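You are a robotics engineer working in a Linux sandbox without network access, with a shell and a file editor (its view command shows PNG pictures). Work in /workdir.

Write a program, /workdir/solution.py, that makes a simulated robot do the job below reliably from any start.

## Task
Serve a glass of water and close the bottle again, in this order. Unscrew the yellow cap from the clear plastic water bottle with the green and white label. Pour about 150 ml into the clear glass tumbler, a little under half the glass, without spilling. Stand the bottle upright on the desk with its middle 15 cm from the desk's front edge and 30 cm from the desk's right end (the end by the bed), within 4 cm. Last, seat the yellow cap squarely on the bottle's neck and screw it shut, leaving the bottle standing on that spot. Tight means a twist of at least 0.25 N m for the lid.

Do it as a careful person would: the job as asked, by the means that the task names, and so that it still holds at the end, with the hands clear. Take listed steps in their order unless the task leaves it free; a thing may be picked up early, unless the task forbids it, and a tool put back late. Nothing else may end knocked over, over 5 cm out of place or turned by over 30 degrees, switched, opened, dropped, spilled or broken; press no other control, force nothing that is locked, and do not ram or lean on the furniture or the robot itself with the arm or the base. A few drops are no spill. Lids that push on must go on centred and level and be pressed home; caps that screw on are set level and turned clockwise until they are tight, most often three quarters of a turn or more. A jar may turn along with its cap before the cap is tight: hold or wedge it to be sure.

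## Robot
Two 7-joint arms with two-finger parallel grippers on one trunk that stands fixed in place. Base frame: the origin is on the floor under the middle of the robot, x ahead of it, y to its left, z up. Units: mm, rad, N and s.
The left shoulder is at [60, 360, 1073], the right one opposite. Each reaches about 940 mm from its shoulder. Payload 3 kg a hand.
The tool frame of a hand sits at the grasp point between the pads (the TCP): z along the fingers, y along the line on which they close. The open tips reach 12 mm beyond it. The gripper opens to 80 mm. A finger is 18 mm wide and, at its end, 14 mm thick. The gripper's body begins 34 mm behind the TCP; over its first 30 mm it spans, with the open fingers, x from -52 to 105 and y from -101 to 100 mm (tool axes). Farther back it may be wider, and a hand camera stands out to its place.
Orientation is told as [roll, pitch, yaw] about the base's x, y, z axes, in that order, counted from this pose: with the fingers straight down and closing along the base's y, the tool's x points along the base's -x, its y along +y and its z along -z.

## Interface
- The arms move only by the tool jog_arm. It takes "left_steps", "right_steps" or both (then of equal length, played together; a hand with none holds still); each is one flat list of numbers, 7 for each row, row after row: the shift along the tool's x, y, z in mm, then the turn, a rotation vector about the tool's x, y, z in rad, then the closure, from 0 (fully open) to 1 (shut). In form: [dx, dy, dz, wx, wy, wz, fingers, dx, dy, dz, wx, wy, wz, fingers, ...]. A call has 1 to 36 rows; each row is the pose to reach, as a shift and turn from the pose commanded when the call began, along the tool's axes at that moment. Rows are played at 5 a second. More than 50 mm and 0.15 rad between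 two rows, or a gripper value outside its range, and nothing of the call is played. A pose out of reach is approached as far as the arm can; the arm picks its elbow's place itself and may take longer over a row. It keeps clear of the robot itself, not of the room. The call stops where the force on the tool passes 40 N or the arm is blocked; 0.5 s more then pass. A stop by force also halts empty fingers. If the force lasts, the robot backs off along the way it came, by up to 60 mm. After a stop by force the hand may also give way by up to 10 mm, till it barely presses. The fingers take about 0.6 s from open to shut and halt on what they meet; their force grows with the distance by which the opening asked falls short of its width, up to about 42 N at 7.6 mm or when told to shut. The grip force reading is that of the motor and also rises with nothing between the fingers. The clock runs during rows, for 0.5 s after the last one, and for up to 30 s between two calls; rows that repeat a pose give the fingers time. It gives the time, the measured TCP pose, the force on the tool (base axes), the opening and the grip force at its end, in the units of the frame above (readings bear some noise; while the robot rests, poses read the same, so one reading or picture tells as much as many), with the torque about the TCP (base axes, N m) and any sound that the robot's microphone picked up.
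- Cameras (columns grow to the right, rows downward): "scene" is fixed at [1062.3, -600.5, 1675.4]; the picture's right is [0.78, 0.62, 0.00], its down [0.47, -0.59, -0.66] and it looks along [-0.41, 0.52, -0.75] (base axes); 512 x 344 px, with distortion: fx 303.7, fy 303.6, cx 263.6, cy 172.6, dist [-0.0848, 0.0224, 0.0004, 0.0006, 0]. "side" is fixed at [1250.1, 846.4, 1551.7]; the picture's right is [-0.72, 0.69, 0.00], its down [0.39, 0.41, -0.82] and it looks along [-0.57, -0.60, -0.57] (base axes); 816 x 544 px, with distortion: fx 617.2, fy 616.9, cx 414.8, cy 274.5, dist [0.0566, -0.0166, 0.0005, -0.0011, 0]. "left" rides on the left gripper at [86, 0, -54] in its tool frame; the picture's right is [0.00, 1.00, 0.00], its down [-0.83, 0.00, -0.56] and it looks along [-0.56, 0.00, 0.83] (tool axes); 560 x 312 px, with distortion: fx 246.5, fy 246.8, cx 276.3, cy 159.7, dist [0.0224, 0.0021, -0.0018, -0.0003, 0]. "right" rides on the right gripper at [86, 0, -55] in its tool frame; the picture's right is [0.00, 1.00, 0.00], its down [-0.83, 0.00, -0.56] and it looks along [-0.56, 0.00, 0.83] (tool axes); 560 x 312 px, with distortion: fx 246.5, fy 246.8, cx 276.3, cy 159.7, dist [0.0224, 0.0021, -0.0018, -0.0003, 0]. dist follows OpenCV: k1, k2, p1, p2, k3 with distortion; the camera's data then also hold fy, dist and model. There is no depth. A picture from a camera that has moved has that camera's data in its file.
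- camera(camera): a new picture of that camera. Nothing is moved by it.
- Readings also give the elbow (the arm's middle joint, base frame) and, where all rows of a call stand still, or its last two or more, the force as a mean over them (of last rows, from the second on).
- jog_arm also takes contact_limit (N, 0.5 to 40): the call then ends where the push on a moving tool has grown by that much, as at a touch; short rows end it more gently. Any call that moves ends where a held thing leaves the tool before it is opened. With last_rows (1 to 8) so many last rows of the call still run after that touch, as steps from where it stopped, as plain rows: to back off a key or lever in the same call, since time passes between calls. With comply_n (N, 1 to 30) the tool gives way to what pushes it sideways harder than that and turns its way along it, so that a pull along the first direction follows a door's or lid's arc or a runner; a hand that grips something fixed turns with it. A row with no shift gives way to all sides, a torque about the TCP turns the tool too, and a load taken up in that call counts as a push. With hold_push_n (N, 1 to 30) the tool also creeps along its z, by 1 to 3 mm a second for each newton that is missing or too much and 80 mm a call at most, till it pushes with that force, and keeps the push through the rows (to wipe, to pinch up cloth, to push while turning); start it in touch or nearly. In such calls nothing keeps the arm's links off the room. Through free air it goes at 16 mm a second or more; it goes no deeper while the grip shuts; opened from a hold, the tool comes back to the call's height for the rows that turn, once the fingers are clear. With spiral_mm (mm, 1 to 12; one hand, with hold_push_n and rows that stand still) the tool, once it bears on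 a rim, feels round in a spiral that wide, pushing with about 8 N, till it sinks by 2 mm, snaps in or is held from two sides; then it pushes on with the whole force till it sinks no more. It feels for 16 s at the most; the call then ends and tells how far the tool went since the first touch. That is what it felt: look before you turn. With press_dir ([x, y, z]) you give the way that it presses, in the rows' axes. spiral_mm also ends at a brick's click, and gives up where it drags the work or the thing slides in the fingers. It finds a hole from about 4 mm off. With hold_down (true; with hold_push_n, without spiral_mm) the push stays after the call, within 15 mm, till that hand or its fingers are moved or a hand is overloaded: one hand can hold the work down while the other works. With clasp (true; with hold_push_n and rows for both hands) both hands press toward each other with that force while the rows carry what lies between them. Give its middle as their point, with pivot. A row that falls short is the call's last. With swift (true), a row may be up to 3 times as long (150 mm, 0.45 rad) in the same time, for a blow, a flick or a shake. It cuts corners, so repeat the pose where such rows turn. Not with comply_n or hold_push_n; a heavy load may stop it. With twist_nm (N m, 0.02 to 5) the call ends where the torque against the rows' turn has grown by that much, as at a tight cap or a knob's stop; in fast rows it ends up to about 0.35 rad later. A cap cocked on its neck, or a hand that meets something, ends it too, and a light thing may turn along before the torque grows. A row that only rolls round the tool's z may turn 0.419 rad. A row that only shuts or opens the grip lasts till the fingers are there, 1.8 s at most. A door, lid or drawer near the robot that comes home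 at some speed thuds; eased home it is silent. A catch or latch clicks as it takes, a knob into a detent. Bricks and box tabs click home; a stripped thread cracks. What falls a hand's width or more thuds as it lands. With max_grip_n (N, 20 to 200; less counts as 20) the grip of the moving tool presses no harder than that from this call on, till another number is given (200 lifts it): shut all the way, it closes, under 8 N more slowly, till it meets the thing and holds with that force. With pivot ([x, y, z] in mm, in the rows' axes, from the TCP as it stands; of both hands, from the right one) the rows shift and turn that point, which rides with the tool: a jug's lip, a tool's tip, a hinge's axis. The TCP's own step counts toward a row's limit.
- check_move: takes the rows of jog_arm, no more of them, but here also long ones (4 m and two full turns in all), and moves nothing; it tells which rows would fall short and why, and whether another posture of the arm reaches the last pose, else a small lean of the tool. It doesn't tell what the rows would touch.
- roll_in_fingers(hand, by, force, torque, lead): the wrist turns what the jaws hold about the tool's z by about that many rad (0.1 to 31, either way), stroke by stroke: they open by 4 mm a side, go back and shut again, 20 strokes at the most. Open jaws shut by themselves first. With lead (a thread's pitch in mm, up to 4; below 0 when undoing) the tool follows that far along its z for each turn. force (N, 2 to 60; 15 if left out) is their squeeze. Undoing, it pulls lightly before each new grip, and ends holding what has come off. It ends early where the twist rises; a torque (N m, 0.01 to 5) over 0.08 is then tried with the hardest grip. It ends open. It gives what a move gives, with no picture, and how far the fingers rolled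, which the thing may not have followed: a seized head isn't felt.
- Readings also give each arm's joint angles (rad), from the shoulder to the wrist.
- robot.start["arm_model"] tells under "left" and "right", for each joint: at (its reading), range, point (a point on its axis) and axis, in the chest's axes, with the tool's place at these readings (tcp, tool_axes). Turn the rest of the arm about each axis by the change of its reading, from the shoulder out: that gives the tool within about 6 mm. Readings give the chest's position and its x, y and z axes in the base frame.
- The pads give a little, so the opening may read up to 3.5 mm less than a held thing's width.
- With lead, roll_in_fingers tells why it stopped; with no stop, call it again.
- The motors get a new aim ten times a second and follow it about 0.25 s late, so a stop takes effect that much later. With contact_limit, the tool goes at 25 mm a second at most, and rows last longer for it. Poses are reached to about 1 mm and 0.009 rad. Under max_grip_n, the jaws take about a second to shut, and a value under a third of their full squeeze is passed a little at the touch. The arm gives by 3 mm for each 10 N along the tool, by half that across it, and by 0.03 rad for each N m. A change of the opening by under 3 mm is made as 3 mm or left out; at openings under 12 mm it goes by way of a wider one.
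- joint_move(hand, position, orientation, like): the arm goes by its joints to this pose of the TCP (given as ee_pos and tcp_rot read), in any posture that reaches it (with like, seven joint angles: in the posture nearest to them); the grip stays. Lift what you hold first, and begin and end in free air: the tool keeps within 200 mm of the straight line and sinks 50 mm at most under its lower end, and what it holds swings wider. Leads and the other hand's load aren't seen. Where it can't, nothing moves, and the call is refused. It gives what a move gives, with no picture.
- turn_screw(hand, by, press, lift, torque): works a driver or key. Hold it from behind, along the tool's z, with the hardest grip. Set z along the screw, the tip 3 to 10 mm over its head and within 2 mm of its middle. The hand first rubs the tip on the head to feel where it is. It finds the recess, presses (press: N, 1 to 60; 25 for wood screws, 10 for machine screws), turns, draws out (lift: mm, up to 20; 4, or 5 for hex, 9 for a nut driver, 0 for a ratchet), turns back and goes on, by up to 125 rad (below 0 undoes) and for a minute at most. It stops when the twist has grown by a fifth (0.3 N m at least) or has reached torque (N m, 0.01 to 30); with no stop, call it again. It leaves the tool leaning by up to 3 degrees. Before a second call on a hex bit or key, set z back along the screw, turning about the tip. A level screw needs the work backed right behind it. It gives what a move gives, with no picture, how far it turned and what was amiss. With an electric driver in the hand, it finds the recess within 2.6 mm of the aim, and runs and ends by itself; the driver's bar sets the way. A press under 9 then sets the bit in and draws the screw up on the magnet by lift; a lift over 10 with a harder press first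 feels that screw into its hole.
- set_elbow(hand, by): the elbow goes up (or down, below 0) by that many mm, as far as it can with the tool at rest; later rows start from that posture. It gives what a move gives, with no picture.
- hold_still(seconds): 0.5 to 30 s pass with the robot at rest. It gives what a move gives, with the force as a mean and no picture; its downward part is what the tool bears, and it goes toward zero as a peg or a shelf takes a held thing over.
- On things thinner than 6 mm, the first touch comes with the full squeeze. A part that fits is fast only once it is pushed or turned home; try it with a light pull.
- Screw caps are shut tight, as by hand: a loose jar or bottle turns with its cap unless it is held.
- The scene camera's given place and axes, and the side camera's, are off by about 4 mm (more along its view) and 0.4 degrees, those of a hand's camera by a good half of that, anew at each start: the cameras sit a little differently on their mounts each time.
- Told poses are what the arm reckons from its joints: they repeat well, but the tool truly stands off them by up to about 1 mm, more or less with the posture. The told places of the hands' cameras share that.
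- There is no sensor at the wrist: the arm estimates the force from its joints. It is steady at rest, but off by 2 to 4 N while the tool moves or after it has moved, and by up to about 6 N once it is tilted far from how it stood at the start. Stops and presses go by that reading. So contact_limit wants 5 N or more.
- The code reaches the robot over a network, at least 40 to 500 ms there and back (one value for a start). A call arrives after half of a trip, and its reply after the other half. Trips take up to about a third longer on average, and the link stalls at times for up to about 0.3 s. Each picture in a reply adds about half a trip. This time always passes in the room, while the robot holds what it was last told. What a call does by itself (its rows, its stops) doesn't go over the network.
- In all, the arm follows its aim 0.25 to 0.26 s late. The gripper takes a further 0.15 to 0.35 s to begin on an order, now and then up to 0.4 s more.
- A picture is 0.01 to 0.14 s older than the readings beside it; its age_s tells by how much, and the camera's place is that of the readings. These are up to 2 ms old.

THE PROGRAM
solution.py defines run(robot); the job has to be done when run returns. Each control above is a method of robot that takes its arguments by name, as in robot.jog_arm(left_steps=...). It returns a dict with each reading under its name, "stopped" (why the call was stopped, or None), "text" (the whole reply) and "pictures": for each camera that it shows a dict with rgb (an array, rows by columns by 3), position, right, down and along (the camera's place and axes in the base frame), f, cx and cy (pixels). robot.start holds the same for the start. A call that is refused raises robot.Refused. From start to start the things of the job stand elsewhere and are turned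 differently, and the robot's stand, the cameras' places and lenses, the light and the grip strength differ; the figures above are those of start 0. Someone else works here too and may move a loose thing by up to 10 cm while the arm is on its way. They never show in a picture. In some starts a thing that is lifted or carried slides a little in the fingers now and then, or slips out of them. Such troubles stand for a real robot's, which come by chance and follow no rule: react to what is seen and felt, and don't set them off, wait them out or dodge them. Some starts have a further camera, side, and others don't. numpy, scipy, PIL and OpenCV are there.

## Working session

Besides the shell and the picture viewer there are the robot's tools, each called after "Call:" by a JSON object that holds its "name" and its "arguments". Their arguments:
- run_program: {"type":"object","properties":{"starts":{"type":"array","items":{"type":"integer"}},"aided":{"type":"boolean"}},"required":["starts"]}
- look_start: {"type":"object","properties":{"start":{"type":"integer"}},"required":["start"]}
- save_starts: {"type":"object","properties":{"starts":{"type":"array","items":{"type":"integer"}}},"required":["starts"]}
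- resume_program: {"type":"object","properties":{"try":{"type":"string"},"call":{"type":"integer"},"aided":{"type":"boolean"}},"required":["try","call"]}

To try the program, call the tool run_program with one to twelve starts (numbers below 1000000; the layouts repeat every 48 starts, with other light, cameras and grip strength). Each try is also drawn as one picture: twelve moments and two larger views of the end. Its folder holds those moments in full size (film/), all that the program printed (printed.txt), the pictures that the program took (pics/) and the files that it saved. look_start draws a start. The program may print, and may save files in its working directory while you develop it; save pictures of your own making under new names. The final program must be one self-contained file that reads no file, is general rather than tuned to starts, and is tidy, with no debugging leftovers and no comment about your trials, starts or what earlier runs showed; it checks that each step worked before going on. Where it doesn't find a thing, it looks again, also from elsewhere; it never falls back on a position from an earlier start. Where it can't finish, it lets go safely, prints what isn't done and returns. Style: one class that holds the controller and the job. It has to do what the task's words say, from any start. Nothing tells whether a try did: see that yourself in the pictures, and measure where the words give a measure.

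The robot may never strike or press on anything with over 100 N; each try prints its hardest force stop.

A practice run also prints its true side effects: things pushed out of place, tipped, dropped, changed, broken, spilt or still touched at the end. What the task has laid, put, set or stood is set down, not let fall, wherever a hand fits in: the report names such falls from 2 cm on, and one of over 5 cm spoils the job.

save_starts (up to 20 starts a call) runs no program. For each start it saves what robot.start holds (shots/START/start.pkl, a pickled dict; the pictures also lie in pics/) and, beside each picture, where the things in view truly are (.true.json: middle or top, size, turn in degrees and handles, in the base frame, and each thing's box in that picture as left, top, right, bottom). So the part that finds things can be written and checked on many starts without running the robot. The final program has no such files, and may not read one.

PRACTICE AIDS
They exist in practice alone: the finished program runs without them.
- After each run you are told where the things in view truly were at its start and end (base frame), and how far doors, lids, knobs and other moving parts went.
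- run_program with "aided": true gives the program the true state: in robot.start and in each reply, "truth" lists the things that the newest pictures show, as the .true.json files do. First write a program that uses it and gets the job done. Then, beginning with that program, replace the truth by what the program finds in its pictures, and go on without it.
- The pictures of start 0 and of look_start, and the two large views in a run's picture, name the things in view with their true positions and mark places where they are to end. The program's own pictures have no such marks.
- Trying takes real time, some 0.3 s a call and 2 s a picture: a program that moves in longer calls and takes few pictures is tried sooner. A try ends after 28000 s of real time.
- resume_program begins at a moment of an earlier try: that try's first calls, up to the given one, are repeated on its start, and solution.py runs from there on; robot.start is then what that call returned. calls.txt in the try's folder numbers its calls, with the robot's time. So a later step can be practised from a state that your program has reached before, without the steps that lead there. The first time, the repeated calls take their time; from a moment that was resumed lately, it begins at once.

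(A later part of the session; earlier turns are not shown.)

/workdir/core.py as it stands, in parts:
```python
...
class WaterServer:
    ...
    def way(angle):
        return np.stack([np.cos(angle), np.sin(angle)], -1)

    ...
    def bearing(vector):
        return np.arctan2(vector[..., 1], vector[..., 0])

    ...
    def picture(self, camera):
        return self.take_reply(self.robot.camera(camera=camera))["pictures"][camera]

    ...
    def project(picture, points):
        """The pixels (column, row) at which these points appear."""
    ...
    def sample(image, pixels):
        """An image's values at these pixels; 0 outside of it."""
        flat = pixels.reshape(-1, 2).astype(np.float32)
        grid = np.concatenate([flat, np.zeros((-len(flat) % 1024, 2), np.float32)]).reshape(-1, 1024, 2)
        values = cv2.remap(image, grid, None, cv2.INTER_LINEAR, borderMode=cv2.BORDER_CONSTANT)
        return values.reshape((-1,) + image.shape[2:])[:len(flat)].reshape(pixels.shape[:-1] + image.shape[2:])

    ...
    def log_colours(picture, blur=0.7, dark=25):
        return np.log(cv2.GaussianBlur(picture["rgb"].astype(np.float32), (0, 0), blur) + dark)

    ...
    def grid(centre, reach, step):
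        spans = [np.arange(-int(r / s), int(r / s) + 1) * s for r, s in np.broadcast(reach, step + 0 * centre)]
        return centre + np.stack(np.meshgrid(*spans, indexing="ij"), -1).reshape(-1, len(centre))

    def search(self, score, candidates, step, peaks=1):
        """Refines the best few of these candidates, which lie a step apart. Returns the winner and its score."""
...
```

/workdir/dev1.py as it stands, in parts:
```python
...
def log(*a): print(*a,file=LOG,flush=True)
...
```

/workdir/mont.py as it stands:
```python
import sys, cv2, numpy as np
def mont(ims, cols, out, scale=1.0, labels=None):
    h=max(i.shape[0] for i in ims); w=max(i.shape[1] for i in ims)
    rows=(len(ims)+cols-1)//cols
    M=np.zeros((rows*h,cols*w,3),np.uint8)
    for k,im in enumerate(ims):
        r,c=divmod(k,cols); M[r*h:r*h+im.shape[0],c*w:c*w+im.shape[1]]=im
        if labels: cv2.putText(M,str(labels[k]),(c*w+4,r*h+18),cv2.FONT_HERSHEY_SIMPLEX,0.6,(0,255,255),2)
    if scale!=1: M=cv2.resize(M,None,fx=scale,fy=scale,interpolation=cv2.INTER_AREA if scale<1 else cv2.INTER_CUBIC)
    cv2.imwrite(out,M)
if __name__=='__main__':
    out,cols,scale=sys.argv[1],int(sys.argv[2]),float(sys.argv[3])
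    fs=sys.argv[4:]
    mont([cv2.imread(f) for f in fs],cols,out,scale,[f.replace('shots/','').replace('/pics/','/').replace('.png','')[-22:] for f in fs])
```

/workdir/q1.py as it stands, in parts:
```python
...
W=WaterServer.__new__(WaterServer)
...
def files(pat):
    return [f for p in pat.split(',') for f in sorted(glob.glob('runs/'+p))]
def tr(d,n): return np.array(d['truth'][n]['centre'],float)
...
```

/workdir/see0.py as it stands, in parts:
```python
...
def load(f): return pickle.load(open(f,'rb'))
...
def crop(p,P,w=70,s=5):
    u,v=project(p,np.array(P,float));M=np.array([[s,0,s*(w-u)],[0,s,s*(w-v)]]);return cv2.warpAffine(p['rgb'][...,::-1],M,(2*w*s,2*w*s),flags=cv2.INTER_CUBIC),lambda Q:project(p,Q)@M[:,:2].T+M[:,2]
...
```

View /workdir/view/a.png

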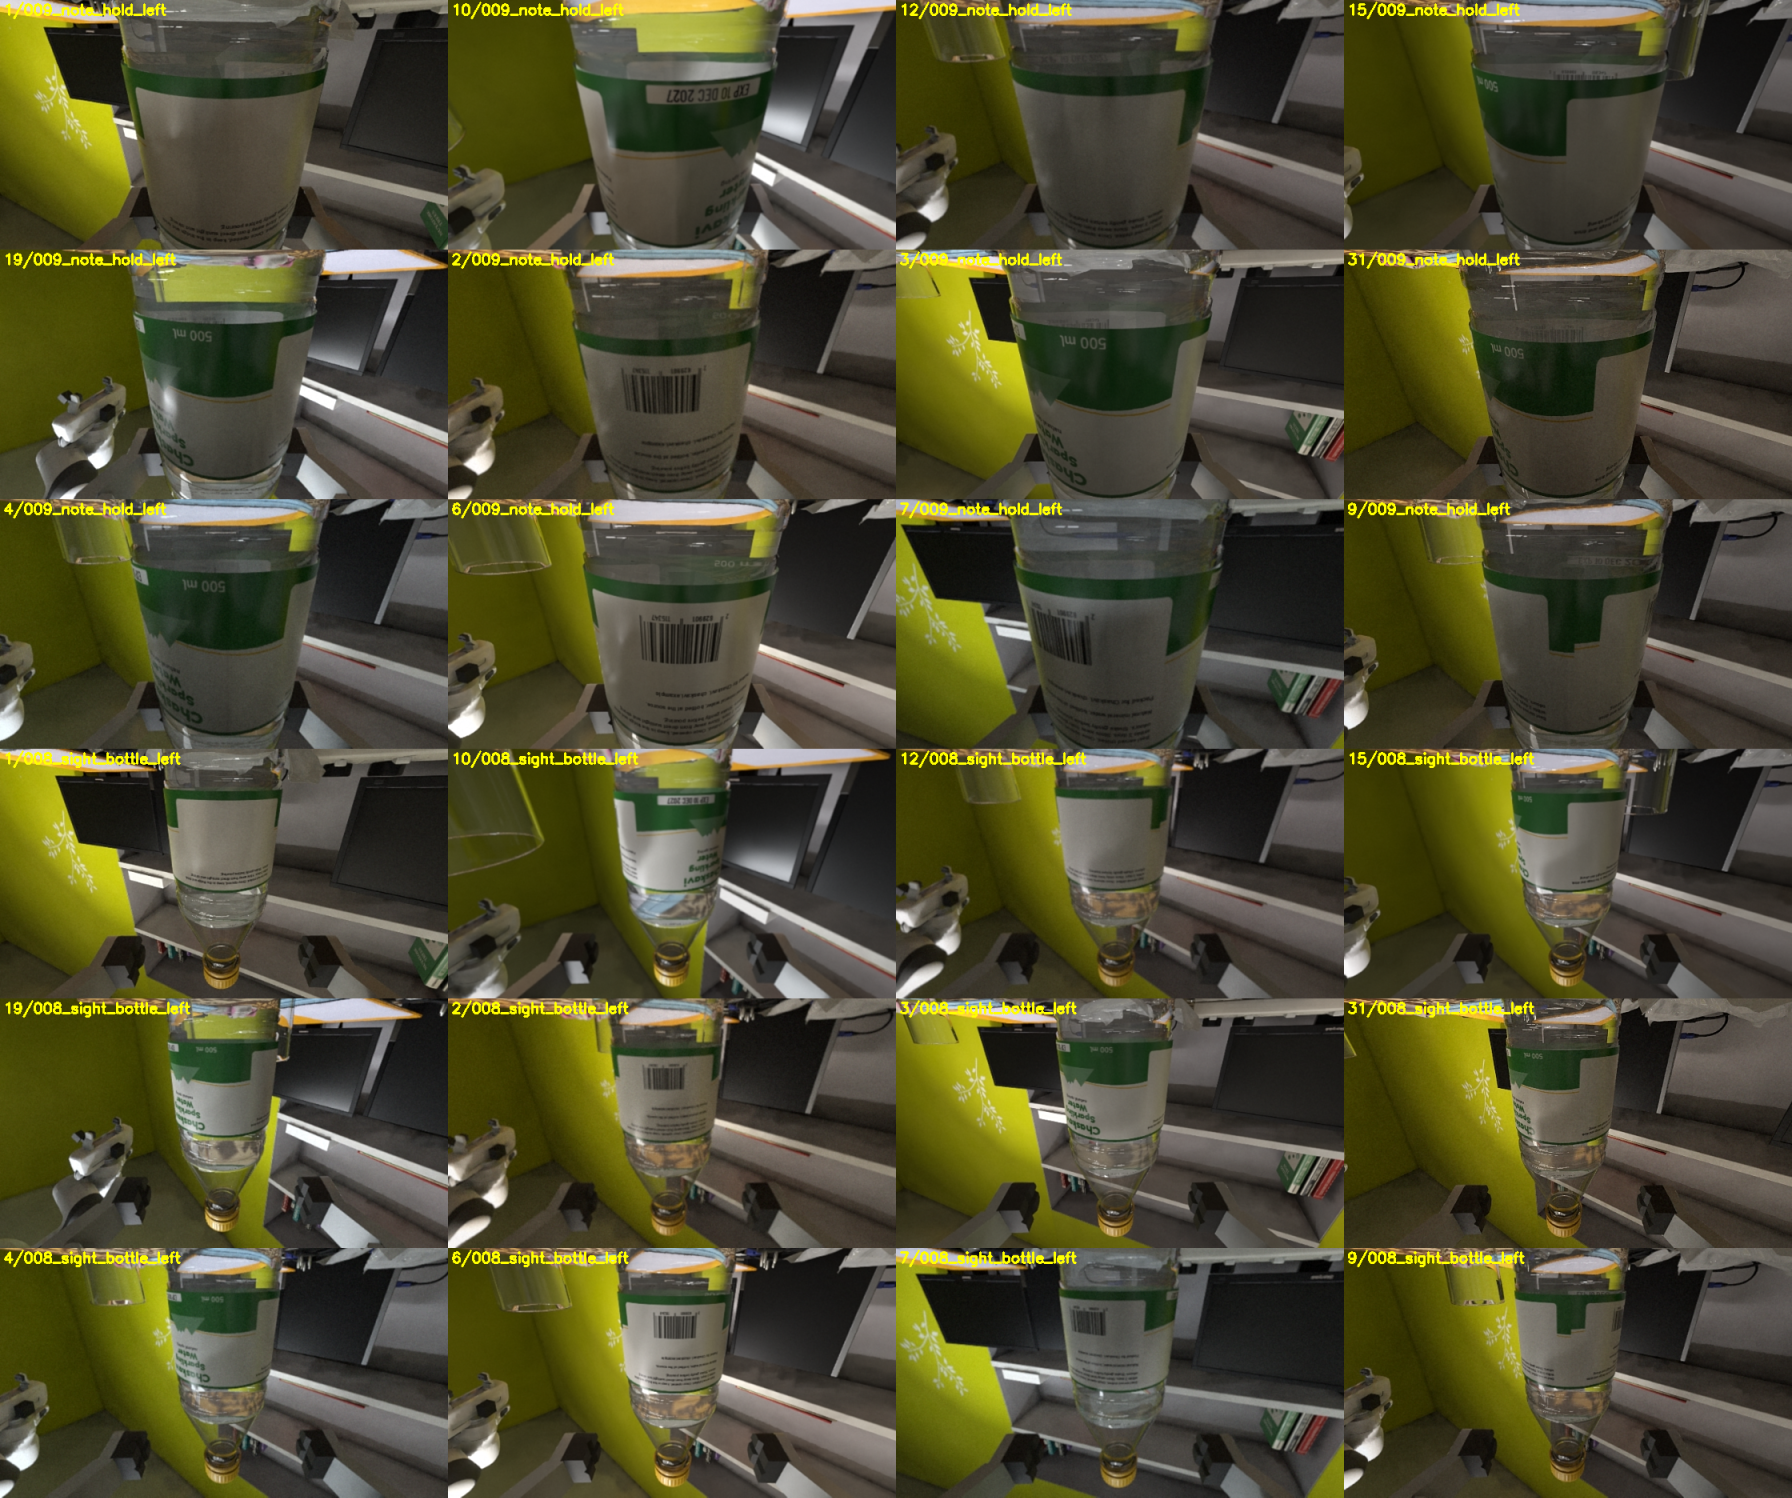

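```bash
cd /workdir && cat > q3.py <<'E'
from q1 import *
def see_label(self, picture, feet, step, R=32.3, LB=55., dark=10):
    red, green, blue = np.moveaxis(self.log_colours(picture, dark=dark), -1, 0)
    band = np.clip((green - np.maximum(red, blue) - 0.08) / 0.4, 0, 1)
    def score(feet,margin):
        towards = picture["position"][:2] - feet[:, :2]
        visible = np.arccos(R / np.maximum(np.linalg.norm(towards, axis=1), 1.2 * R))
        def greenness(shares, radius, height):
            around = self.way(self.bearing(towards)[:, None] + visible[:, None] * shares)
            points = feet[:, None] + np.concatenate([radius * around, np.full(around.shape[:2] + (1,), LB + height)], -1)
            return self.sample(band, self.project(picture, points)).mean(1)
        front, ends = np.linspace(-0.9, 0.9, 21), np.array([-1, 1])
        return (greenness(front, R, margin) - greenness(front, R, -margin)
                + sum(greenness(ends, R - margin, h) - greenness(ends, R + margin, h) for h in (1.2,2.4))/2) / 2
    f,s=self.search(lambda f:score(f,1.6), feet, step, peaks=3)
    return self.search(lambda f:score(f,0.7), self.grid(f,2.5,np.full(3,.5)), .5)[0],s
def local(pic,foot,A):
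    q=dict(pic);q['position']=(pic['position']-foot)@A
    for k in('right','down','along'): q[k]=pic[k]@A
    return q
if __name__=='__main__':
  for f in files('010_*/*sight_bottle*'):
    d=load(f);b=tr(d,'water bottle')-[0,0,106.5];A=d['hold'][1];t=time.time()
    c,s=see_label(W,d['pic'],W.grid(b*[1,1,0]+[.7,1.1,780],[60,60,3],np.array([2,2,1.5])),np.array([2,2,1.5]));print(f[9:],(c-b)@A,round(s,2),round(time.time()-t,1))
  for f in files('010_*/*_hold*'):
    d=load(f);ft,A=d['hold'];b=(tr(d,'water bottle')-ft)@A-[0,0,106.5];t=time.time()
    c,s=see_label(W,local(d['pic'],ft,A),W.grid(np.zeros(3),12,1.5),1.5);print(f[9:],b,c,c-b,round(s,2),d['st']['left_grip_width'],round(time.time()-t,1))
E
python3 q3.py
```

```text
start1/007_sight_bottle_left.pkl [ 74.35 -13.54   7.61] 0.34 0.1
start1/008_sight_bottle_left.pkl [-68.71  16.55   5.02] 0.38 0.1
start10/007_sight_bottle_left.pkl [ 16.25 -91.14  -7.64] 0.0 0.1
start10/008_sight_bottle_left.pkl [-75.15 -19.57   6.57] 0.46 0.1
start12/007_sight_bottle_left.pkl [ 63.04 -12.72   6.9 ] 0.63 0.1
start12/008_sight_bottle_left.pkl [-66.79  17.4    4.9 ] 0.37 0.1
start15/007_sight_bottle_left.pkl [ -9.21 -92.09  -7.92] 0.0 0.1
start15/008_sight_bottle_left.pkl [-70.9   -6.33   5.45] 0.12 0.1
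start19/007_sight_bottle_left.pkl [ 13.88 -91.47  -8.29] 0.0 0.1
start19/008_sight_bottle_left.pkl [-73.23 -20.41   4.67] 0.46 0.1
start2/007_sight_bottle_left.pkl [ -8.42 -92.21  -7.36] 0.0 0.1
start2/008_sight_bottle_left.pkl [-72.78  12.56   4.55] 0.12 0.1
start3/007_sight_bottle_left.pkl [-30.03 -76.65  -3.82] 0.01 0.1
start3/008_sight_bottle_left.pkl [-70.99  19.79   5.42] 0.43 0.1
start31/007_sight_bottle_left.pkl [-17.15 -90.96  -7.77] 0.0 0.1
start31/008_sight_bottle_left.pkl [-74.84  -1.22   4.27] 0.09 0.1
start4/007_sight_bottle_left.pkl [83.17 -6.19  7.54] 0.3 0.1
start4/008_sight_bottle_left.pkl [-59.65 -16.92   4.73] 0.46 0.1
start6/007_sight_bottle_left.pkl [ -4.05 -92.46  -7.99] 0.0 0.1
start6/008_sight_bottle_left.pkl [-68.97  13.52   4.76] 0.14 0.1
start6/013_sight_bottle_left.pkl [ 13.   -91.39 845.96] 0.0 0.1
start7/007_sight_bottle_left.pkl [ 69.39 -19.52   7.18] 0.17 0.1
start7/008_sight_bottle_left.pkl [-64.39  19.85   5.25] 0.37 0.1
start9/007_sight_bottle_left.pkl [-12.66 -91.66  -8.17] 0.0 0.1
start9/008_sight_bottle_left.pkl [-85.37  13.65   4.19] 0.07 0.1
start1/009_note_hold_left.pkl [0.61 0.98 0.21] [4.97 0.8  9.55] [ 4.36 -0.18  9.34] 0.88 57.4 0.0
start1/011_check_hold_left.pkl [1.01 0.46 0.31] [4.17 0.75 9.6 ] [3.15 0.29 9.29] 0.89 57.3 0.0
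start1/012_check_hold_left.pkl [ 0.73 -0.13 -0.09] [4.12 0.1  9.25] [3.39 0.23 9.34] 0.9 57.3 0.0
start1/013_check_hold_left.pkl [ 0.39 -0.25 -0.69] [-0.85 -0.5   8.05] [-1.24 -0.25  8.74] 0.89 79.9 0.0
start1/014_note_hold_left.pkl [ 0.17 -0.24 -0.  ] [ 4.22 -0.57  9.02] [ 4.05 -0.32  9.02] 0.88 57.4 0.0
start1/021_check_hold_left.pkl [ 0.    0.92 -0.49] [ 3.48 -0.25  9.22] [ 3.48 -1.17  9.71] 0.91 57.3 0.0
start1/022_check_hold_left.pkl [ 0.07  0.04 -0.71] [ 7.88 -1.08  9.63] [ 7.82 -1.12 10.35] 0.73 57.3 0.0
start1/024_check_hold_left.pkl [ 0.42  0.08 -0.96] [ 6.98 -0.95  8.6 ] [ 6.56 -1.03  9.56] 0.39 57.4 0.0
start1/047_check_hold_left.pkl [ 0.45 -0.03 -0.01] [ 8.88 -1.67 10.12] [ 8.43 -1.64 10.13] 0.73 57.3 0.0
start1/051_check_hold_left.pkl [-0.12 -0.46 -1.01] [ 8.92 -1.92  9.58] [ 9.04 -1.46 10.59] 0.71 57.3 0.0
start1/052_check_hold_left.pkl [-0.46  0.25 -0.1 ] [3.82 0.13 8.8 ] [ 4.27 -0.11  8.9 ] 0.91 57.3 0.0
start1/053_check_hold_left.pkl [ 0.14  1.78 -1.  ] [-0.73  0.95  7.88] [-0.87 -0.83  8.88] 0.92 79.9 0.0
start1/054_note_hold_left.pkl [ 0.55  0.58 -0.09] [4.03 0.78 8.97] [3.48 0.2  9.06] 0.91 57.4 0.0
start10/009_note_hold_left.pkl [-1.03  0.37 -1.51] [5.25 2.42 9.95] [ 6.28  2.05 11.46] 0.75 58.9 0.0
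start10/011_check_hold_left.pkl [-0.85 -0.36 -0.9 ] [5.48 2.28 9.7 ] [ 6.33  2.64 10.6 ] 0.75 58.3 0.0
start10/012_check_hold_left.pkl [-0.44  0.21 -0.91] [ 5.05  3.05 10.28] [ 5.49  2.84 11.2 ] 0.72 58.3 0.0
start10/013_check_hold_left.pkl [-0.83 -0.8  -0.22] [0.15 2.4  9.87] [ 0.98  3.2  10.09] 0.69 79.9 0.0
start10/014_note_hold_left.pkl [-0.95  1.16  0.  ] [4.73 3.28 9.73] [5.69 2.13 9.73] 0.66 59.4 0.0
start10/021_check_hold_left.pkl [-1.12  0.89  0.21] [ 5.23  3.4  10.2 ] [6.35 2.51 9.99] 0.71 58.1 0.0
start10/022_check_hold_left.pkl [-0.71  0.64 -0.09] [ 5.17  3.43 10.  ] [ 5.88  2.79 10.09] 0.74 58.1 0.0
start10/024_check_hold_left.pkl [-1.16  0.33  0.04] [ 9.93 -0.17 12.05] [11.09 -0.49 12.01] 0.51 58.1 0.0
start10/047_check_hold_left.pkl [-0.67  0.21  0.01] [ 4.88  3.17 10.47] [ 5.55  2.96 10.46] 0.75 58.1 0.0
start10/051_check_hold_left.pkl [-0.79  0.32  0.01] [4.92 3.2  9.92] [5.71 2.88 9.91] 0.73 58.1 0.0
start10/052_check_hold_left.pkl [-0.91  0.29 -0.8 ] [ 5.18  2.95 10.32] [ 6.1   2.66 11.12] 0.76 58.1 0.0
start10/053_check_hold_left.pkl [ 0.36  2.32 -0.5 ] [1.63 4.6  9.82] [ 1.28  2.28 10.31] 0.75 79.9 0.0
start10/054_note_hold_left.pkl [0.07 1.18 0.7 ] [ 6.33  4.17 10.77] [ 6.27  2.99 10.06] 0.74 58.3 0.0
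start12/009_note_hold_left.pkl [-0.1   0.08  0.  ] [ 7.22 -3.48  9.27] [ 7.32 -3.57  9.26] 0.89 56.8 0.0
start12/011_check_hold_left.pkl [ 0.46  0.05 -0.69] [ 7.73 -3.28  9.72] [ 7.27 -3.34 10.41] 0.89 55.8 0.0
start12/012_check_hold_left.pkl [-0.38 -0.13 -5.7 ] [ 6.18 -2.4   2.95] [ 6.57 -2.27  8.65] 0.94 55.6 0.0
start12/013_check_hold_left.pkl [-1.43  1.16  0.1 ] [-0.27 -1.55  9.2 ] [ 1.16 -2.71  9.1 ] 0.86 79.6 0.0
start12/014_note_hold_left.pkl [-1.37  0.65  0.6 ] [ 5.32 -1.62 10.08] [ 6.69 -2.27  9.48] 0.85 55.8 0.0
start12/021_check_hold_left.pkl [-1.59  0.22 -0.2 ] [ 5.52 -1.92 10.2 ] [ 7.1  -2.13 10.4 ] 0.86 55.6 0.0
start12/022_check_hold_left.pkl [-1.69  0.02  0.11] [ 8.08 -2.73 10.63] [ 9.77 -2.76 10.53] 0.7 55.6 0.0
start12/024_check_hold_left.pkl [-1.32  0.25  0.28] [ 6.65 -3.05 10.  ] [ 7.97 -3.3   9.72] 0.45 55.8 0.0
start12/048_check_hold_left.pkl [-1.39 -0.28 -0.4 ] [ 7.88 -2.58  9.5 ] [ 9.27 -2.3   9.9 ] 0.74 55.6 0.0
start12/052_check_hold_left.pkl [-1.61 -0.23 -0.1 ] [ 7.72 -2.5   9.9 ] [ 9.33 -2.27 10.  ] 0.72 55.6 0.0
start12/053_check_hold_left.pkl [-1.46  0.48  0.  ] [ 5.88 -2.02 10.12] [ 7.34 -2.5  10.11] 0.88 55.6 0.0
start12/054_check_hold_left.pkl [-2.02  0.35 -0.4 ] [-1.15 -1.87  8.78] [ 0.87 -2.22  9.18] 0.87 79.6 0.0
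start12/055_note_hold_left.pkl [-1.72 -0.03  0.3 ] [ 5.   -2.68  9.9 ] [ 6.72 -2.65  9.6 ] 0.86 55.6 0.0
start15/009_note_hold_left.pkl [ 0.22 -0.19 -0.19] [ 9.38  1.27 10.6 ] [ 9.16  1.45 10.79] 0.75 58.0 0.0
start15/011_check_hold_left.pkl [-0.06 -0.06 -0.49] [ 9.67  1.02 11.1 ] [ 9.73  1.07 11.59] 0.78 57.3 0.0
start15/012_check_hold_left.pkl [ 0.02 -0.72 -1.4 ] [6.75 1.93 9.75] [ 6.73  2.65 11.15] 0.83 57.3 0.0
start15/013_check_hold_left.pkl [ 0.16 -1.72 -0.21] [ 1.72  0.55 10.75] [ 1.55  2.27 10.96] 0.8 80.0 0.0
start15/014_note_hold_left.pkl [ 0.24 -0.38  0.49] [ 5.6   1.52 11.52] [ 5.36  1.89 11.03] 0.79 57.8 0.0
start15/021_check_hold_left.pkl [0.3  0.22 0.78] [ 5.93  1.98 11.87] [ 5.64  1.76 11.09] 0.78 56.5 0.0
start15/022_check_hold_left.pkl [ 0.64 -0.34  0.47] [ 6.12  2.07 12.03] [ 5.47  2.4  11.57] 0.63 56.5 0.0
start15/024_check_hold_left.pkl [ 0.82 -0.79 -0.56] [ 7.47  0.62 12.83] [ 6.65  1.41 13.39] 0.64 56.7 0.0
start15/048_check_hold_left.pkl [ 0.2  -0.15  0.18] [ 5.8   2.68 11.1 ] [ 5.6   2.83 10.92] 0.64 56.5 0.0
start15/052_check_hold_left.pkl [ 0.51 -0.27 -0.03] [ 6.07  2.67 11.37] [ 5.56  2.94 11.4 ] 0.65 56.5 0.0
start15/053_check_hold_left.pkl [ 0.61 -0.34 -0.43] [ 6.    2.67 11.32] [ 5.39  3.01 11.74] 0.79 56.7 0.0
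start15/054_check_hold_left.pkl [-1.46  1.14 -0.5 ] [-0.5   4.37  9.98] [ 0.96  3.23 10.48] 0.78 79.6 0.0
start15/055_note_hold_left.pkl [-1.94 -0.04  0.5 ] [ 3.4   3.33 10.93] [ 5.34  3.37 10.43] 0.77 56.9 0.0
start19/009_note_hold_left.pkl [0.99 1.12 0.92] [13.08  2.83 10.85] [12.09  1.72  9.93] 0.85 56.9 0.0
start19/016_check_hold_left.pkl [1.01 0.41 1.02] [12.65  2.35 10.93] [11.64  1.94  9.91] 0.83 56.5 0.0
start19/017_check_hold_left.pkl [0.42 0.37 0.91] [14.78  1.1  11.77] [14.37  0.73 10.86] 0.83 56.5 0.0
start19/019_check_hold_left.pkl [0.41 0.69 1.14] [12.33  0.72 10.05] [11.92  0.03  8.91] 0.53 56.5 0.0
start19/043_check_hold_left.pkl [0.43 0.78 0.12] [13.97  1.47 11.02] [13.54  0.69 10.9 ] 0.85 56.5 0.0
start19/047_check_hold_left.pkl [0.65 0.38 0.93] [12.75  2.1  10.63] [12.1   1.72  9.71] 0.84 56.5 0.0
start19/048_check_hold_left.pkl [0.44 0.46 0.31] [13.02  1.85 10.83] [12.58  1.39 10.53] 0.85 56.5 0.0
start19/049_check_hold_left.pkl [-1.53 -1.04 -0.3 ] [ 4.97 -0.42  9.03] [6.5  0.63 9.34] 0.86 80.0 0.0
start19/050_note_hold_left.pkl [-1.31  0.42  0.5 ] [10.25  1.83 10.23] [11.56  1.41  9.73] 0.86 57.1 0.0
start2/009_note_hold_left.pkl [ 0.48 -0.01  0.7 ] [11.08 -1.3  13.8 ] [10.6  -1.29 13.1 ] 0.63 59.3 0.0
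start2/011_check_hold_left.pkl [ 0.99 -0.25  0.42] [11.95 -1.6  13.65] [10.96 -1.35 13.23] 0.74 58.9 0.0
start2/012_check_hold_left.pkl [ 0.71 -0.2   0.41] [10.13 -0.93 13.43] [ 9.43 -0.73 13.02] 0.75 58.9 0.0
start2/013_check_hold_left.pkl [ 0.93  1.62 -0.1 ] [ 4.8   2.65 12.02] [ 3.87  1.03 12.11] 0.77 80.0 0.0
start2/014_note_hold_left.pkl [ 0.25 -0.21  0.2 ] [ 9.62  1.12 12.47] [ 9.37  1.32 12.27] 0.74 59.7 0.0
start2/021_check_hold_left.pkl [ 3.02 -0.31  1.22] [11.57  0.03 13.18] [ 8.54  0.34 11.97] 0.46 56.9 0.0
start2/022_check_hold_left.pkl [ 2.69 -0.43  1.01] [13.2   0.05 13.8 ] [10.51  0.48 12.79] 0.71 56.9 0.0
start2/024_check_hold_left.pkl [ 3.11 -0.75 -0.45] [12.57 -0.38 12.87] [ 9.46  0.36 13.31] 0.52 56.9 0.0
start2/048_check_hold_left.pkl [ 3.19 -0.41  0.83] [13.18  0.43 13.4 ] [10.    0.85 12.57] 0.77 56.9 0.0
start2/052_check_hold_left.pkl [2.5  0.2  0.03] [13.02  0.52 13.47] [10.52  0.32 13.44] 0.77 56.9 0.0
start2/053_check_hold_left.pkl [ 2.76 -0.47  0.23] [13.08  0.6  13.18] [10.32  1.07 12.96] 0.77 56.9 0.0
start2/054_check_hold_left.pkl [ 2.25  0.62 -0.71] [ 6.85  0.85 11.35] [ 4.6   0.23 12.06] 0.78 80.0 0.0
start2/055_note_hold_left.pkl [2.26 0.25 0.39] [11.88  0.55 12.62] [ 9.62  0.3  12.23] 0.79 57.3 0.0
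start3/009_note_hold_left.pkl [-1.03  0.6  -0.5 ] [ 8.37 -1.63 10.1 ] [ 9.4  -2.23 10.6 ] 0.74 57.2 0.0
start3/011_check_hold_left.pkl [-1.43  0.64 -0.2 ] [ 8.7  -1.03 10.35] [10.13 -1.67 10.55] 0.75 56.9 0.0
start3/012_check_hold_left.pkl [-0.9   0.25 -1.  ] [ 9.48 -1.58 10.55] [10.38 -1.83 11.55] 0.8 56.9 0.0
start3/013_check_hold_left.pkl [-0.7   0.37 -0.2 ] [ 4.22 -0.58 10.1 ] [ 4.92 -0.95 10.3 ] 0.77 79.8 0.0
start3/014_note_hold_left.pkl [-0.71 -0.07  0.7 ] [ 9.68 -1.47 11.7 ] [10.39 -1.39 11.  ] 0.76 57.7 0.0
start3/021_check_hold_left.pkl [-1.11  0.15  0.  ] [ 8.35 -2.45 11.32] [ 9.46 -2.6  11.31] 0.81 55.9 0.0
start3/022_check_hold_left.pkl [-0.88 -0.13 -0.39] [ 8.08 -2.22 11.1 ] [ 8.96 -2.09 11.49] 0.8 55.9 0.0
start3/024_check_hold_left.pkl [-0.17  0.49  0.27] [13.15 -4.7  11.92] [13.32 -5.19 11.65] 0.64 55.9 0.0
start3/048_check_hold_left.pkl [-0.27 -0.03  0.1 ] [ 8.43 -1.98 11.17] [ 8.7  -1.96 11.06] 0.83 55.9 0.0
start3/052_check_hold_left.pkl [-0.22 -0.07 -0.2 ] [ 8.07 -1.78 11.2 ] [ 8.29 -1.71 11.4 ] 0.84 55.9 0.0
start3/053_check_hold_left.pkl [-0.65  0.12 -0.29] [ 8.68 -1.95 11.27] [ 9.33 -2.07 11.56] 0.84 55.9 0.0
start3/054_check_hold_left.pkl [-2.42  0.64 -0.7 ] [ 1.3 -1.5  9.6] [ 3.72 -2.14 10.3 ] 0.82 79.8 0.0
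start3/055_note_hold_left.pkl [-2.33  0.54  0.3 ] [ 7.12 -2.42 11.03] [ 9.45 -2.95 10.73] 0.83 55.9 0.0
start31/009_note_hold_left.pkl [ 0.22 -0.54  0.4 ] [ 9.77 -0.32 14.08] [ 9.55  0.23 13.68] 0.4 57.3 0.0
start31/011_check_hold_left.pkl [-0.31 -0.66 -0.2 ] [10.68 -0.32 13.88] [10.99  0.34 14.08] 0.72 57.3 0.0
start31/012_check_hold_left.pkl [ 0.46 -1.07 -0.41] [10.07 -0.4  14.03] [ 9.61  0.67 14.45] 0.39 57.0 0.0
start31/013_check_hold_left.pkl [ 1.77  3.15 -0.17] [ 5.83  3.8  12.58] [ 4.06  0.65 12.75] 0.79 79.8 0.0
start31/014_note_hold_left.pkl [1.69 0.26 0.02] [12.08  1.67 14.1 ] [10.4   1.4  14.08] 0.63 57.4 0.0
start31/021_check_hold_left.pkl [ 1.87  0.21 -0.28] [ 8.93  3.   13.35] [ 7.06  2.79 13.63] 0.48 57.0 0.0
start31/022_check_hold_left.pkl [1.73 0.18 0.33] [10.57  1.42 13.8 ] [ 8.84  1.23 13.47] 0.41 57.0 0.0
start31/024_check_hold_left.pkl [ 2.96  0.37 -2.53] [14.1   0.25 11.6 ] [11.14 -0.12 14.13] 0.35 56.6 0.0
start31/050_check_hold_left.pkl [ 2.45  0.59 -2.27] [16.12  0.4  12.43] [13.67 -0.19 14.7 ] 0.59 56.2 0.0
start31/054_check_hold_left.pkl [ 2.09  0.11 -3.28] [12.92  1.42 10.97] [10.83  1.31 14.24] 0.46 56.2 0.0
start31/055_check_hold_left.pkl [ 2.05  0.39 -1.98] [10.98  0.75 13.02] [ 8.93  0.36 15.  ] 0.78 55.2 0.0
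start31/056_check_hold_left.pkl [-2.98  2.29 -0.49] [-0.02  3.2  12.52] [ 2.96  0.91 13.  ] 0.72 80.0 0.0
start31/057_note_hold_left.pkl [-3.7   1.15  0.61] [ 1.3   4.95 13.63] [ 5.    3.8  13.03] 0.37 56.6 0.0
start4/009_note_hold_left.pkl [ 0.96  1.   -0.68] [12.77  2.18 10.  ] [11.81  1.19 10.68] 0.81 57.4 0.0
start4/011_check_hold_left.pkl [0.45 1.19 0.23] [16.75  3.55 10.95] [16.3   2.36 10.72] 0.79 56.6 0.0
start4/012_check_hold_left.pkl [1.13 1.2  0.22] [11.07  2.75 10.37] [ 9.94  1.55 10.15] 0.77 56.6 0.0
start4/013_check_hold_left.pkl [ 0.07  0.17 -0.71] [5.88 2.47 8.97] [5.81 2.3  9.68] 0.78 79.5 0.0
start4/014_note_hold_left.pkl [0.69 1.07 0.27] [9.53 1.88 9.88] [8.84 0.81 9.61] 0.74 57.7 0.0
start4/021_check_hold_left.pkl [-0.17  1.29  0.39] [10.65  2.6  11.2 ] [10.82  1.31 10.81] 0.86 55.9 0.0
start4/022_check_hold_left.pkl [ 0.82  0.76 -0.11] [10.92  2.55 10.03] [10.1   1.79 10.14] 0.85 55.9 0.0
start4/024_check_hold_left.pkl [ 0.31  0.32 -0.16] [11.82  2.03 10.62] [11.51  1.71 10.78] 0.52 55.9 0.0
start4/047_check_hold_left.pkl [ 1.02  1.27 -0.72] [11.52  2.97  9.6 ] [10.5   1.7  10.32] 0.87 55.9 0.0
start4/051_check_hold_left.pkl [ 0.74  1.08 -0.12] [11.42  3.03 10.05] [10.68  1.95 10.17] 0.87 55.5 0.0
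start4/052_check_hold_left.pkl [0.44 0.46 0.29] [11.4   3.35 10.5 ] [10.96  2.89 10.21] 0.87 55.5 0.0
start4/053_check_hold_left.pkl [ 0.29 -0.24 -0.69] [4.48 2.15 8.72] [4.2  2.39 9.41] 0.88 79.5 0.0
start4/054_note_hold_left.pkl [0.02 0.86 0.31] [11.23  2.27 10.05] [11.21  1.4   9.74] 0.86 56.2 0.0
start6/009_note_hold_left.pkl [0.28 0.44 0.49] [ 9.03  3.3  12.07] [ 8.75  2.86 11.57] 0.76 59.0 0.0
start6/011_check_hold_left.pkl [  0.55   0.5  -20.3 ] [ 7.12  3.85 -6.6 ] [ 6.57  3.35 13.7 ] 0.24 51.7 0.0
start6/012_check_hold_left.pkl [ -38.97  -60.91 -195.86] [-17.57 -17.57 -17.57] [ 21.41  43.34 178.29] 0.0 51.7 0.0
start7/009_note_hold_left.pkl [-0.92 -0.67 -0.11] [ 6.23  0.37 10.2 ] [ 7.15  1.04 10.31] 0.7 58.8 0.0
start7/011_check_hold_left.pkl [-0.81  0.11 -0.21] [3.83 1.2  9.38] [4.64 1.09 9.59] 0.73 57.6 0.0
start7/012_check_hold_left.pkl [-0.44 -1.25 -0.89] [3.88 0.38 9.57] [ 4.32  1.63 10.46] 0.78 57.6 0.0
start7/013_check_hold_left.pkl [-0.72  0.43 -0.1 ] [-1.18  1.37  9.27] [-0.46  0.93  9.36] 0.79 79.6 0.0
start7/014_note_hold_left.pkl [-1.2  -0.35  0.5 ] [4.07 0.77 9.47] [5.27 1.12 8.97] 0.75 58.8 0.0
start7/021_check_hold_left.pkl [-0.38  0.32  0.7 ] [4.47 0.9  9.85] [4.85 0.58 9.15] 0.74 57.6 0.0
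start7/022_check_hold_left.pkl [-0.04 -1.23 -0.4 ] [ 6.48 -0.12 10.15] [ 6.52  1.12 10.55] 0.82 57.6 0.0
start7/024_check_hold_left.pkl [-1.15 -0.89 -0.4 ] [ 7.93 -0.6  11.57] [ 9.09  0.29 11.96] 0.71 57.6 0.0
start7/040_check_hold_left.pkl [-0.93 -0.65  0.69] [ 6.38 -0.02 10.65] [7.31 0.63 9.96] 0.82 57.6 0.0
start7/044_check_hold_left.pkl [-0.08 -0.02  0.6 ] [ 6.23  0.28 10.32] [6.32 0.31 9.72] 0.82 57.6 0.0
start7/045_check_hold_left.pkl [-0.33  0.1   0.71] [ 5.62  0.37 10.38] [5.95 0.26 9.67] 0.81 57.6 0.0
start7/046_check_hold_left.pkl [ 0.28 -3.17 -0.49] [ 0.47 -3.35  8.52] [ 0.18 -0.18  9.  ] 0.86 80.0 0.0
start7/047_note_hold_left.pkl [-0.28 -0.66  0.  ] [ 7.12 -1.98 10.45] [ 7.4  -1.32 10.45] 0.86 58.8 0.0
start9/009_note_hold_left.pkl [ 1.76 -0.24 -0.3 ] [13.73  3.17 11.68] [11.97  3.4  11.98] 0.85 57.5 0.0
start9/011_check_hold_left.pkl [ 1.32  0.19 -1.1 ] [13.8   3.52 11.78] [12.48  3.33 12.88] 0.86 57.3 0.0
start9/012_check_hold_left.pkl [ 1.73  0.56 -0.6 ] [12.22  3.92 11.9 ] [10.49  3.36 12.5 ] 0.75 57.3 0.0
start9/013_check_hold_left.pkl [ 0.33  0.27 -0.4 ] [ 4.13  3.9  11.02] [ 3.8   3.63 11.42] 0.81 80.0 0.0
start9/014_note_hold_left.pkl [ 0.31 -0.13  0.4 ] [ 9.27  3.78 12.  ] [ 8.96  3.91 11.6 ] 0.81 58.4 0.0
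start9/020_check_hold_left.pkl [ 0.22 -0.09  0.2 ] [ 9.57  3.83 11.93] [ 9.35  3.92 11.73] 0.77 57.8 0.0
start9/021_check_hold_left.pkl [-0.36 -0.78 -0.1 ] [10.42  3.23 12.38] [10.77  4.01 12.49] 0.81 57.8 0.0
start9/023_check_hold_left.pkl [ 0.26 -0.06  0.01] [12.03  2.23 13.13] [11.78  2.3  13.13] 0.57 57.8 0.0
start9/047_check_hold_left.pkl [ 0.57 -0.3  -0.39] [10.68  3.35 12.17] [10.11  3.65 12.56] 0.82 57.8 0.0
start9/051_check_hold_left.pkl [-0.26 -0.74  0.1 ] [10.92  3.45 12.38] [11.17  4.19 12.28] 0.81 57.8 0.0
start9/052_check_hold_left.pkl [-0.01 -0.76 -0.09] [10.18  3.4  12.37] [10.2   4.16 12.46] 0.79 57.5 0.0
start9/053_check_hold_left.pkl [-1.04  0.47 -0.91] [ 3.3   4.5  10.78] [ 4.34  4.03 11.69] 0.83 79.8 0.0
start9/054_note_hold_left.pkl [-1.01  0.18  0.09] [ 9.78  4.43 12.58] [10.8   4.25 12.5 ] 0.79 57.5 0.0
```

```bash
cd /workdir && cat > q4.py <<'E'
from q3 import *
for R in (31.5,):
  rows={}
  for f in files('010_*/00[78]*sight_bottle*,010_*/*check_hold*'):
    d=load(f)
    if d['st']['left_grip_width']<70: continue
    b=tr(d,'water bottle')-[0,0,106.5];A=d['hold'][1];t=time.time();st=np.array([2,2,1.5])
    c,s=see_label(W,d['pic'],W.grid(b*[1,1,0]+[.7,1.1,780],[100,100,3] if 'sight' in f else [14,14,3],st),st,R,65.);rows.setdefault(f.split('/')[1],[]).append(f'{np.round((c-b)@A,1)} {s:.2f}')
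  for k,v in rows.items(): print(k[9:],*v)
E
python3 q4.py
```

```text
1 [-2.2 -1.5 -1.3] 0.93 [-2.8 -1.  -1.8] 0.95 [-3.  -0.3 -1.3] 0.89 [-2.6 -0.9 -1.3] 0.92
10 [ 4.7  1.  -0.9] 0.75 [ 0.6  1.4 -0.7] 0.76 [-0.4  2.9 -0.2] 0.67 [-0.4  2.1  0.1] 0.75
12 [ 0.4 -2.2 -1.8] 0.92 [-0.  -2.8 -1.6] 0.93 [-0.6 -2.5 -1. ] 0.86 [-0.8 -2.2 -1. ] 0.87
15 [ 2.9  1.3 -0.1] 0.88 [4.3 0.4 0.3] 0.87 [0.  2.6 0.6] 0.80 [-0.5  3.   0.3] 0.78
19 [28.7  3.8 -1. ] 0.87 [13.   3.3 -0. ] 0.83 [ 4.8  0.4 -0.8] 0.86
2 [ 7.8 -0.1  2.1] 0.92 [ 5.5 -0.3  2. ] 0.92 [2.  0.9 1.8] 0.77 [2.7 0.3 1.7] 0.79
3 [27.1  0.8 -1.1] 0.87 [12.8  0.5  0.3] 0.79 [ 1.6 -1.8 -0.1] 0.78 [ 1.9 -2.2  0.1] 0.82
31 [15.6  0.9  2.1] 0.91 [8.  0.3 2.9] 0.88 [1.8 0.5 2.6] 0.81 [1.2 0.5 2.8] 0.74
4 [32.1  5.  -1.9] 0.85 [18.2  4.6 -0.3] 0.79 [ 4.   2.4 -0.7] 0.80 [ 2.3  2.1 -0.7] 0.87
6 [2.4 2.9 0.3] 0.92 [5.7 1.9 0.8] 0.90
7 [23.6 -1.7 -2.1] 0.88 [ 9.6 -0.9 -0.6] 0.74 [-2.8  1.3 -1.1] 0.79 [-1.7  0.2 -1.3] 0.85
9 [4.5 3.1 0.6] 0.86 [5.9 2.6 1.3] 0.94 [2.  3.8 1.1] 0.81 [3.  3.8 1.5] 0.83
```

```bash
cd /workdir && cat > q4.py <<'E'
from q3 import *
ims=[]
for f in files('010_*/008*sight_bottle*'):
    d=load(f);b=tr(d,'water bottle');im,pr=crop(d['pic'],[b[0],b[1],780+80],w=85,s=3)
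    red, green, blue = np.moveaxis(np.log(im[...,::-1].astype(np.float32)+10), -1, 0)
    g=(np.clip((green - np.maximum(red, blue) - 0.0) / 0.4, 0, 1)*255).astype(np.uint8)[...,None].repeat(3,2)
    ims.append(np.vstack([np.clip(im[140:340]*1.6,0,255).astype(np.uint8),g[140:340]]))
mont(ims,4,'view/a.png',.9)
E
python3 q4.py
```

```text
(no output)
```

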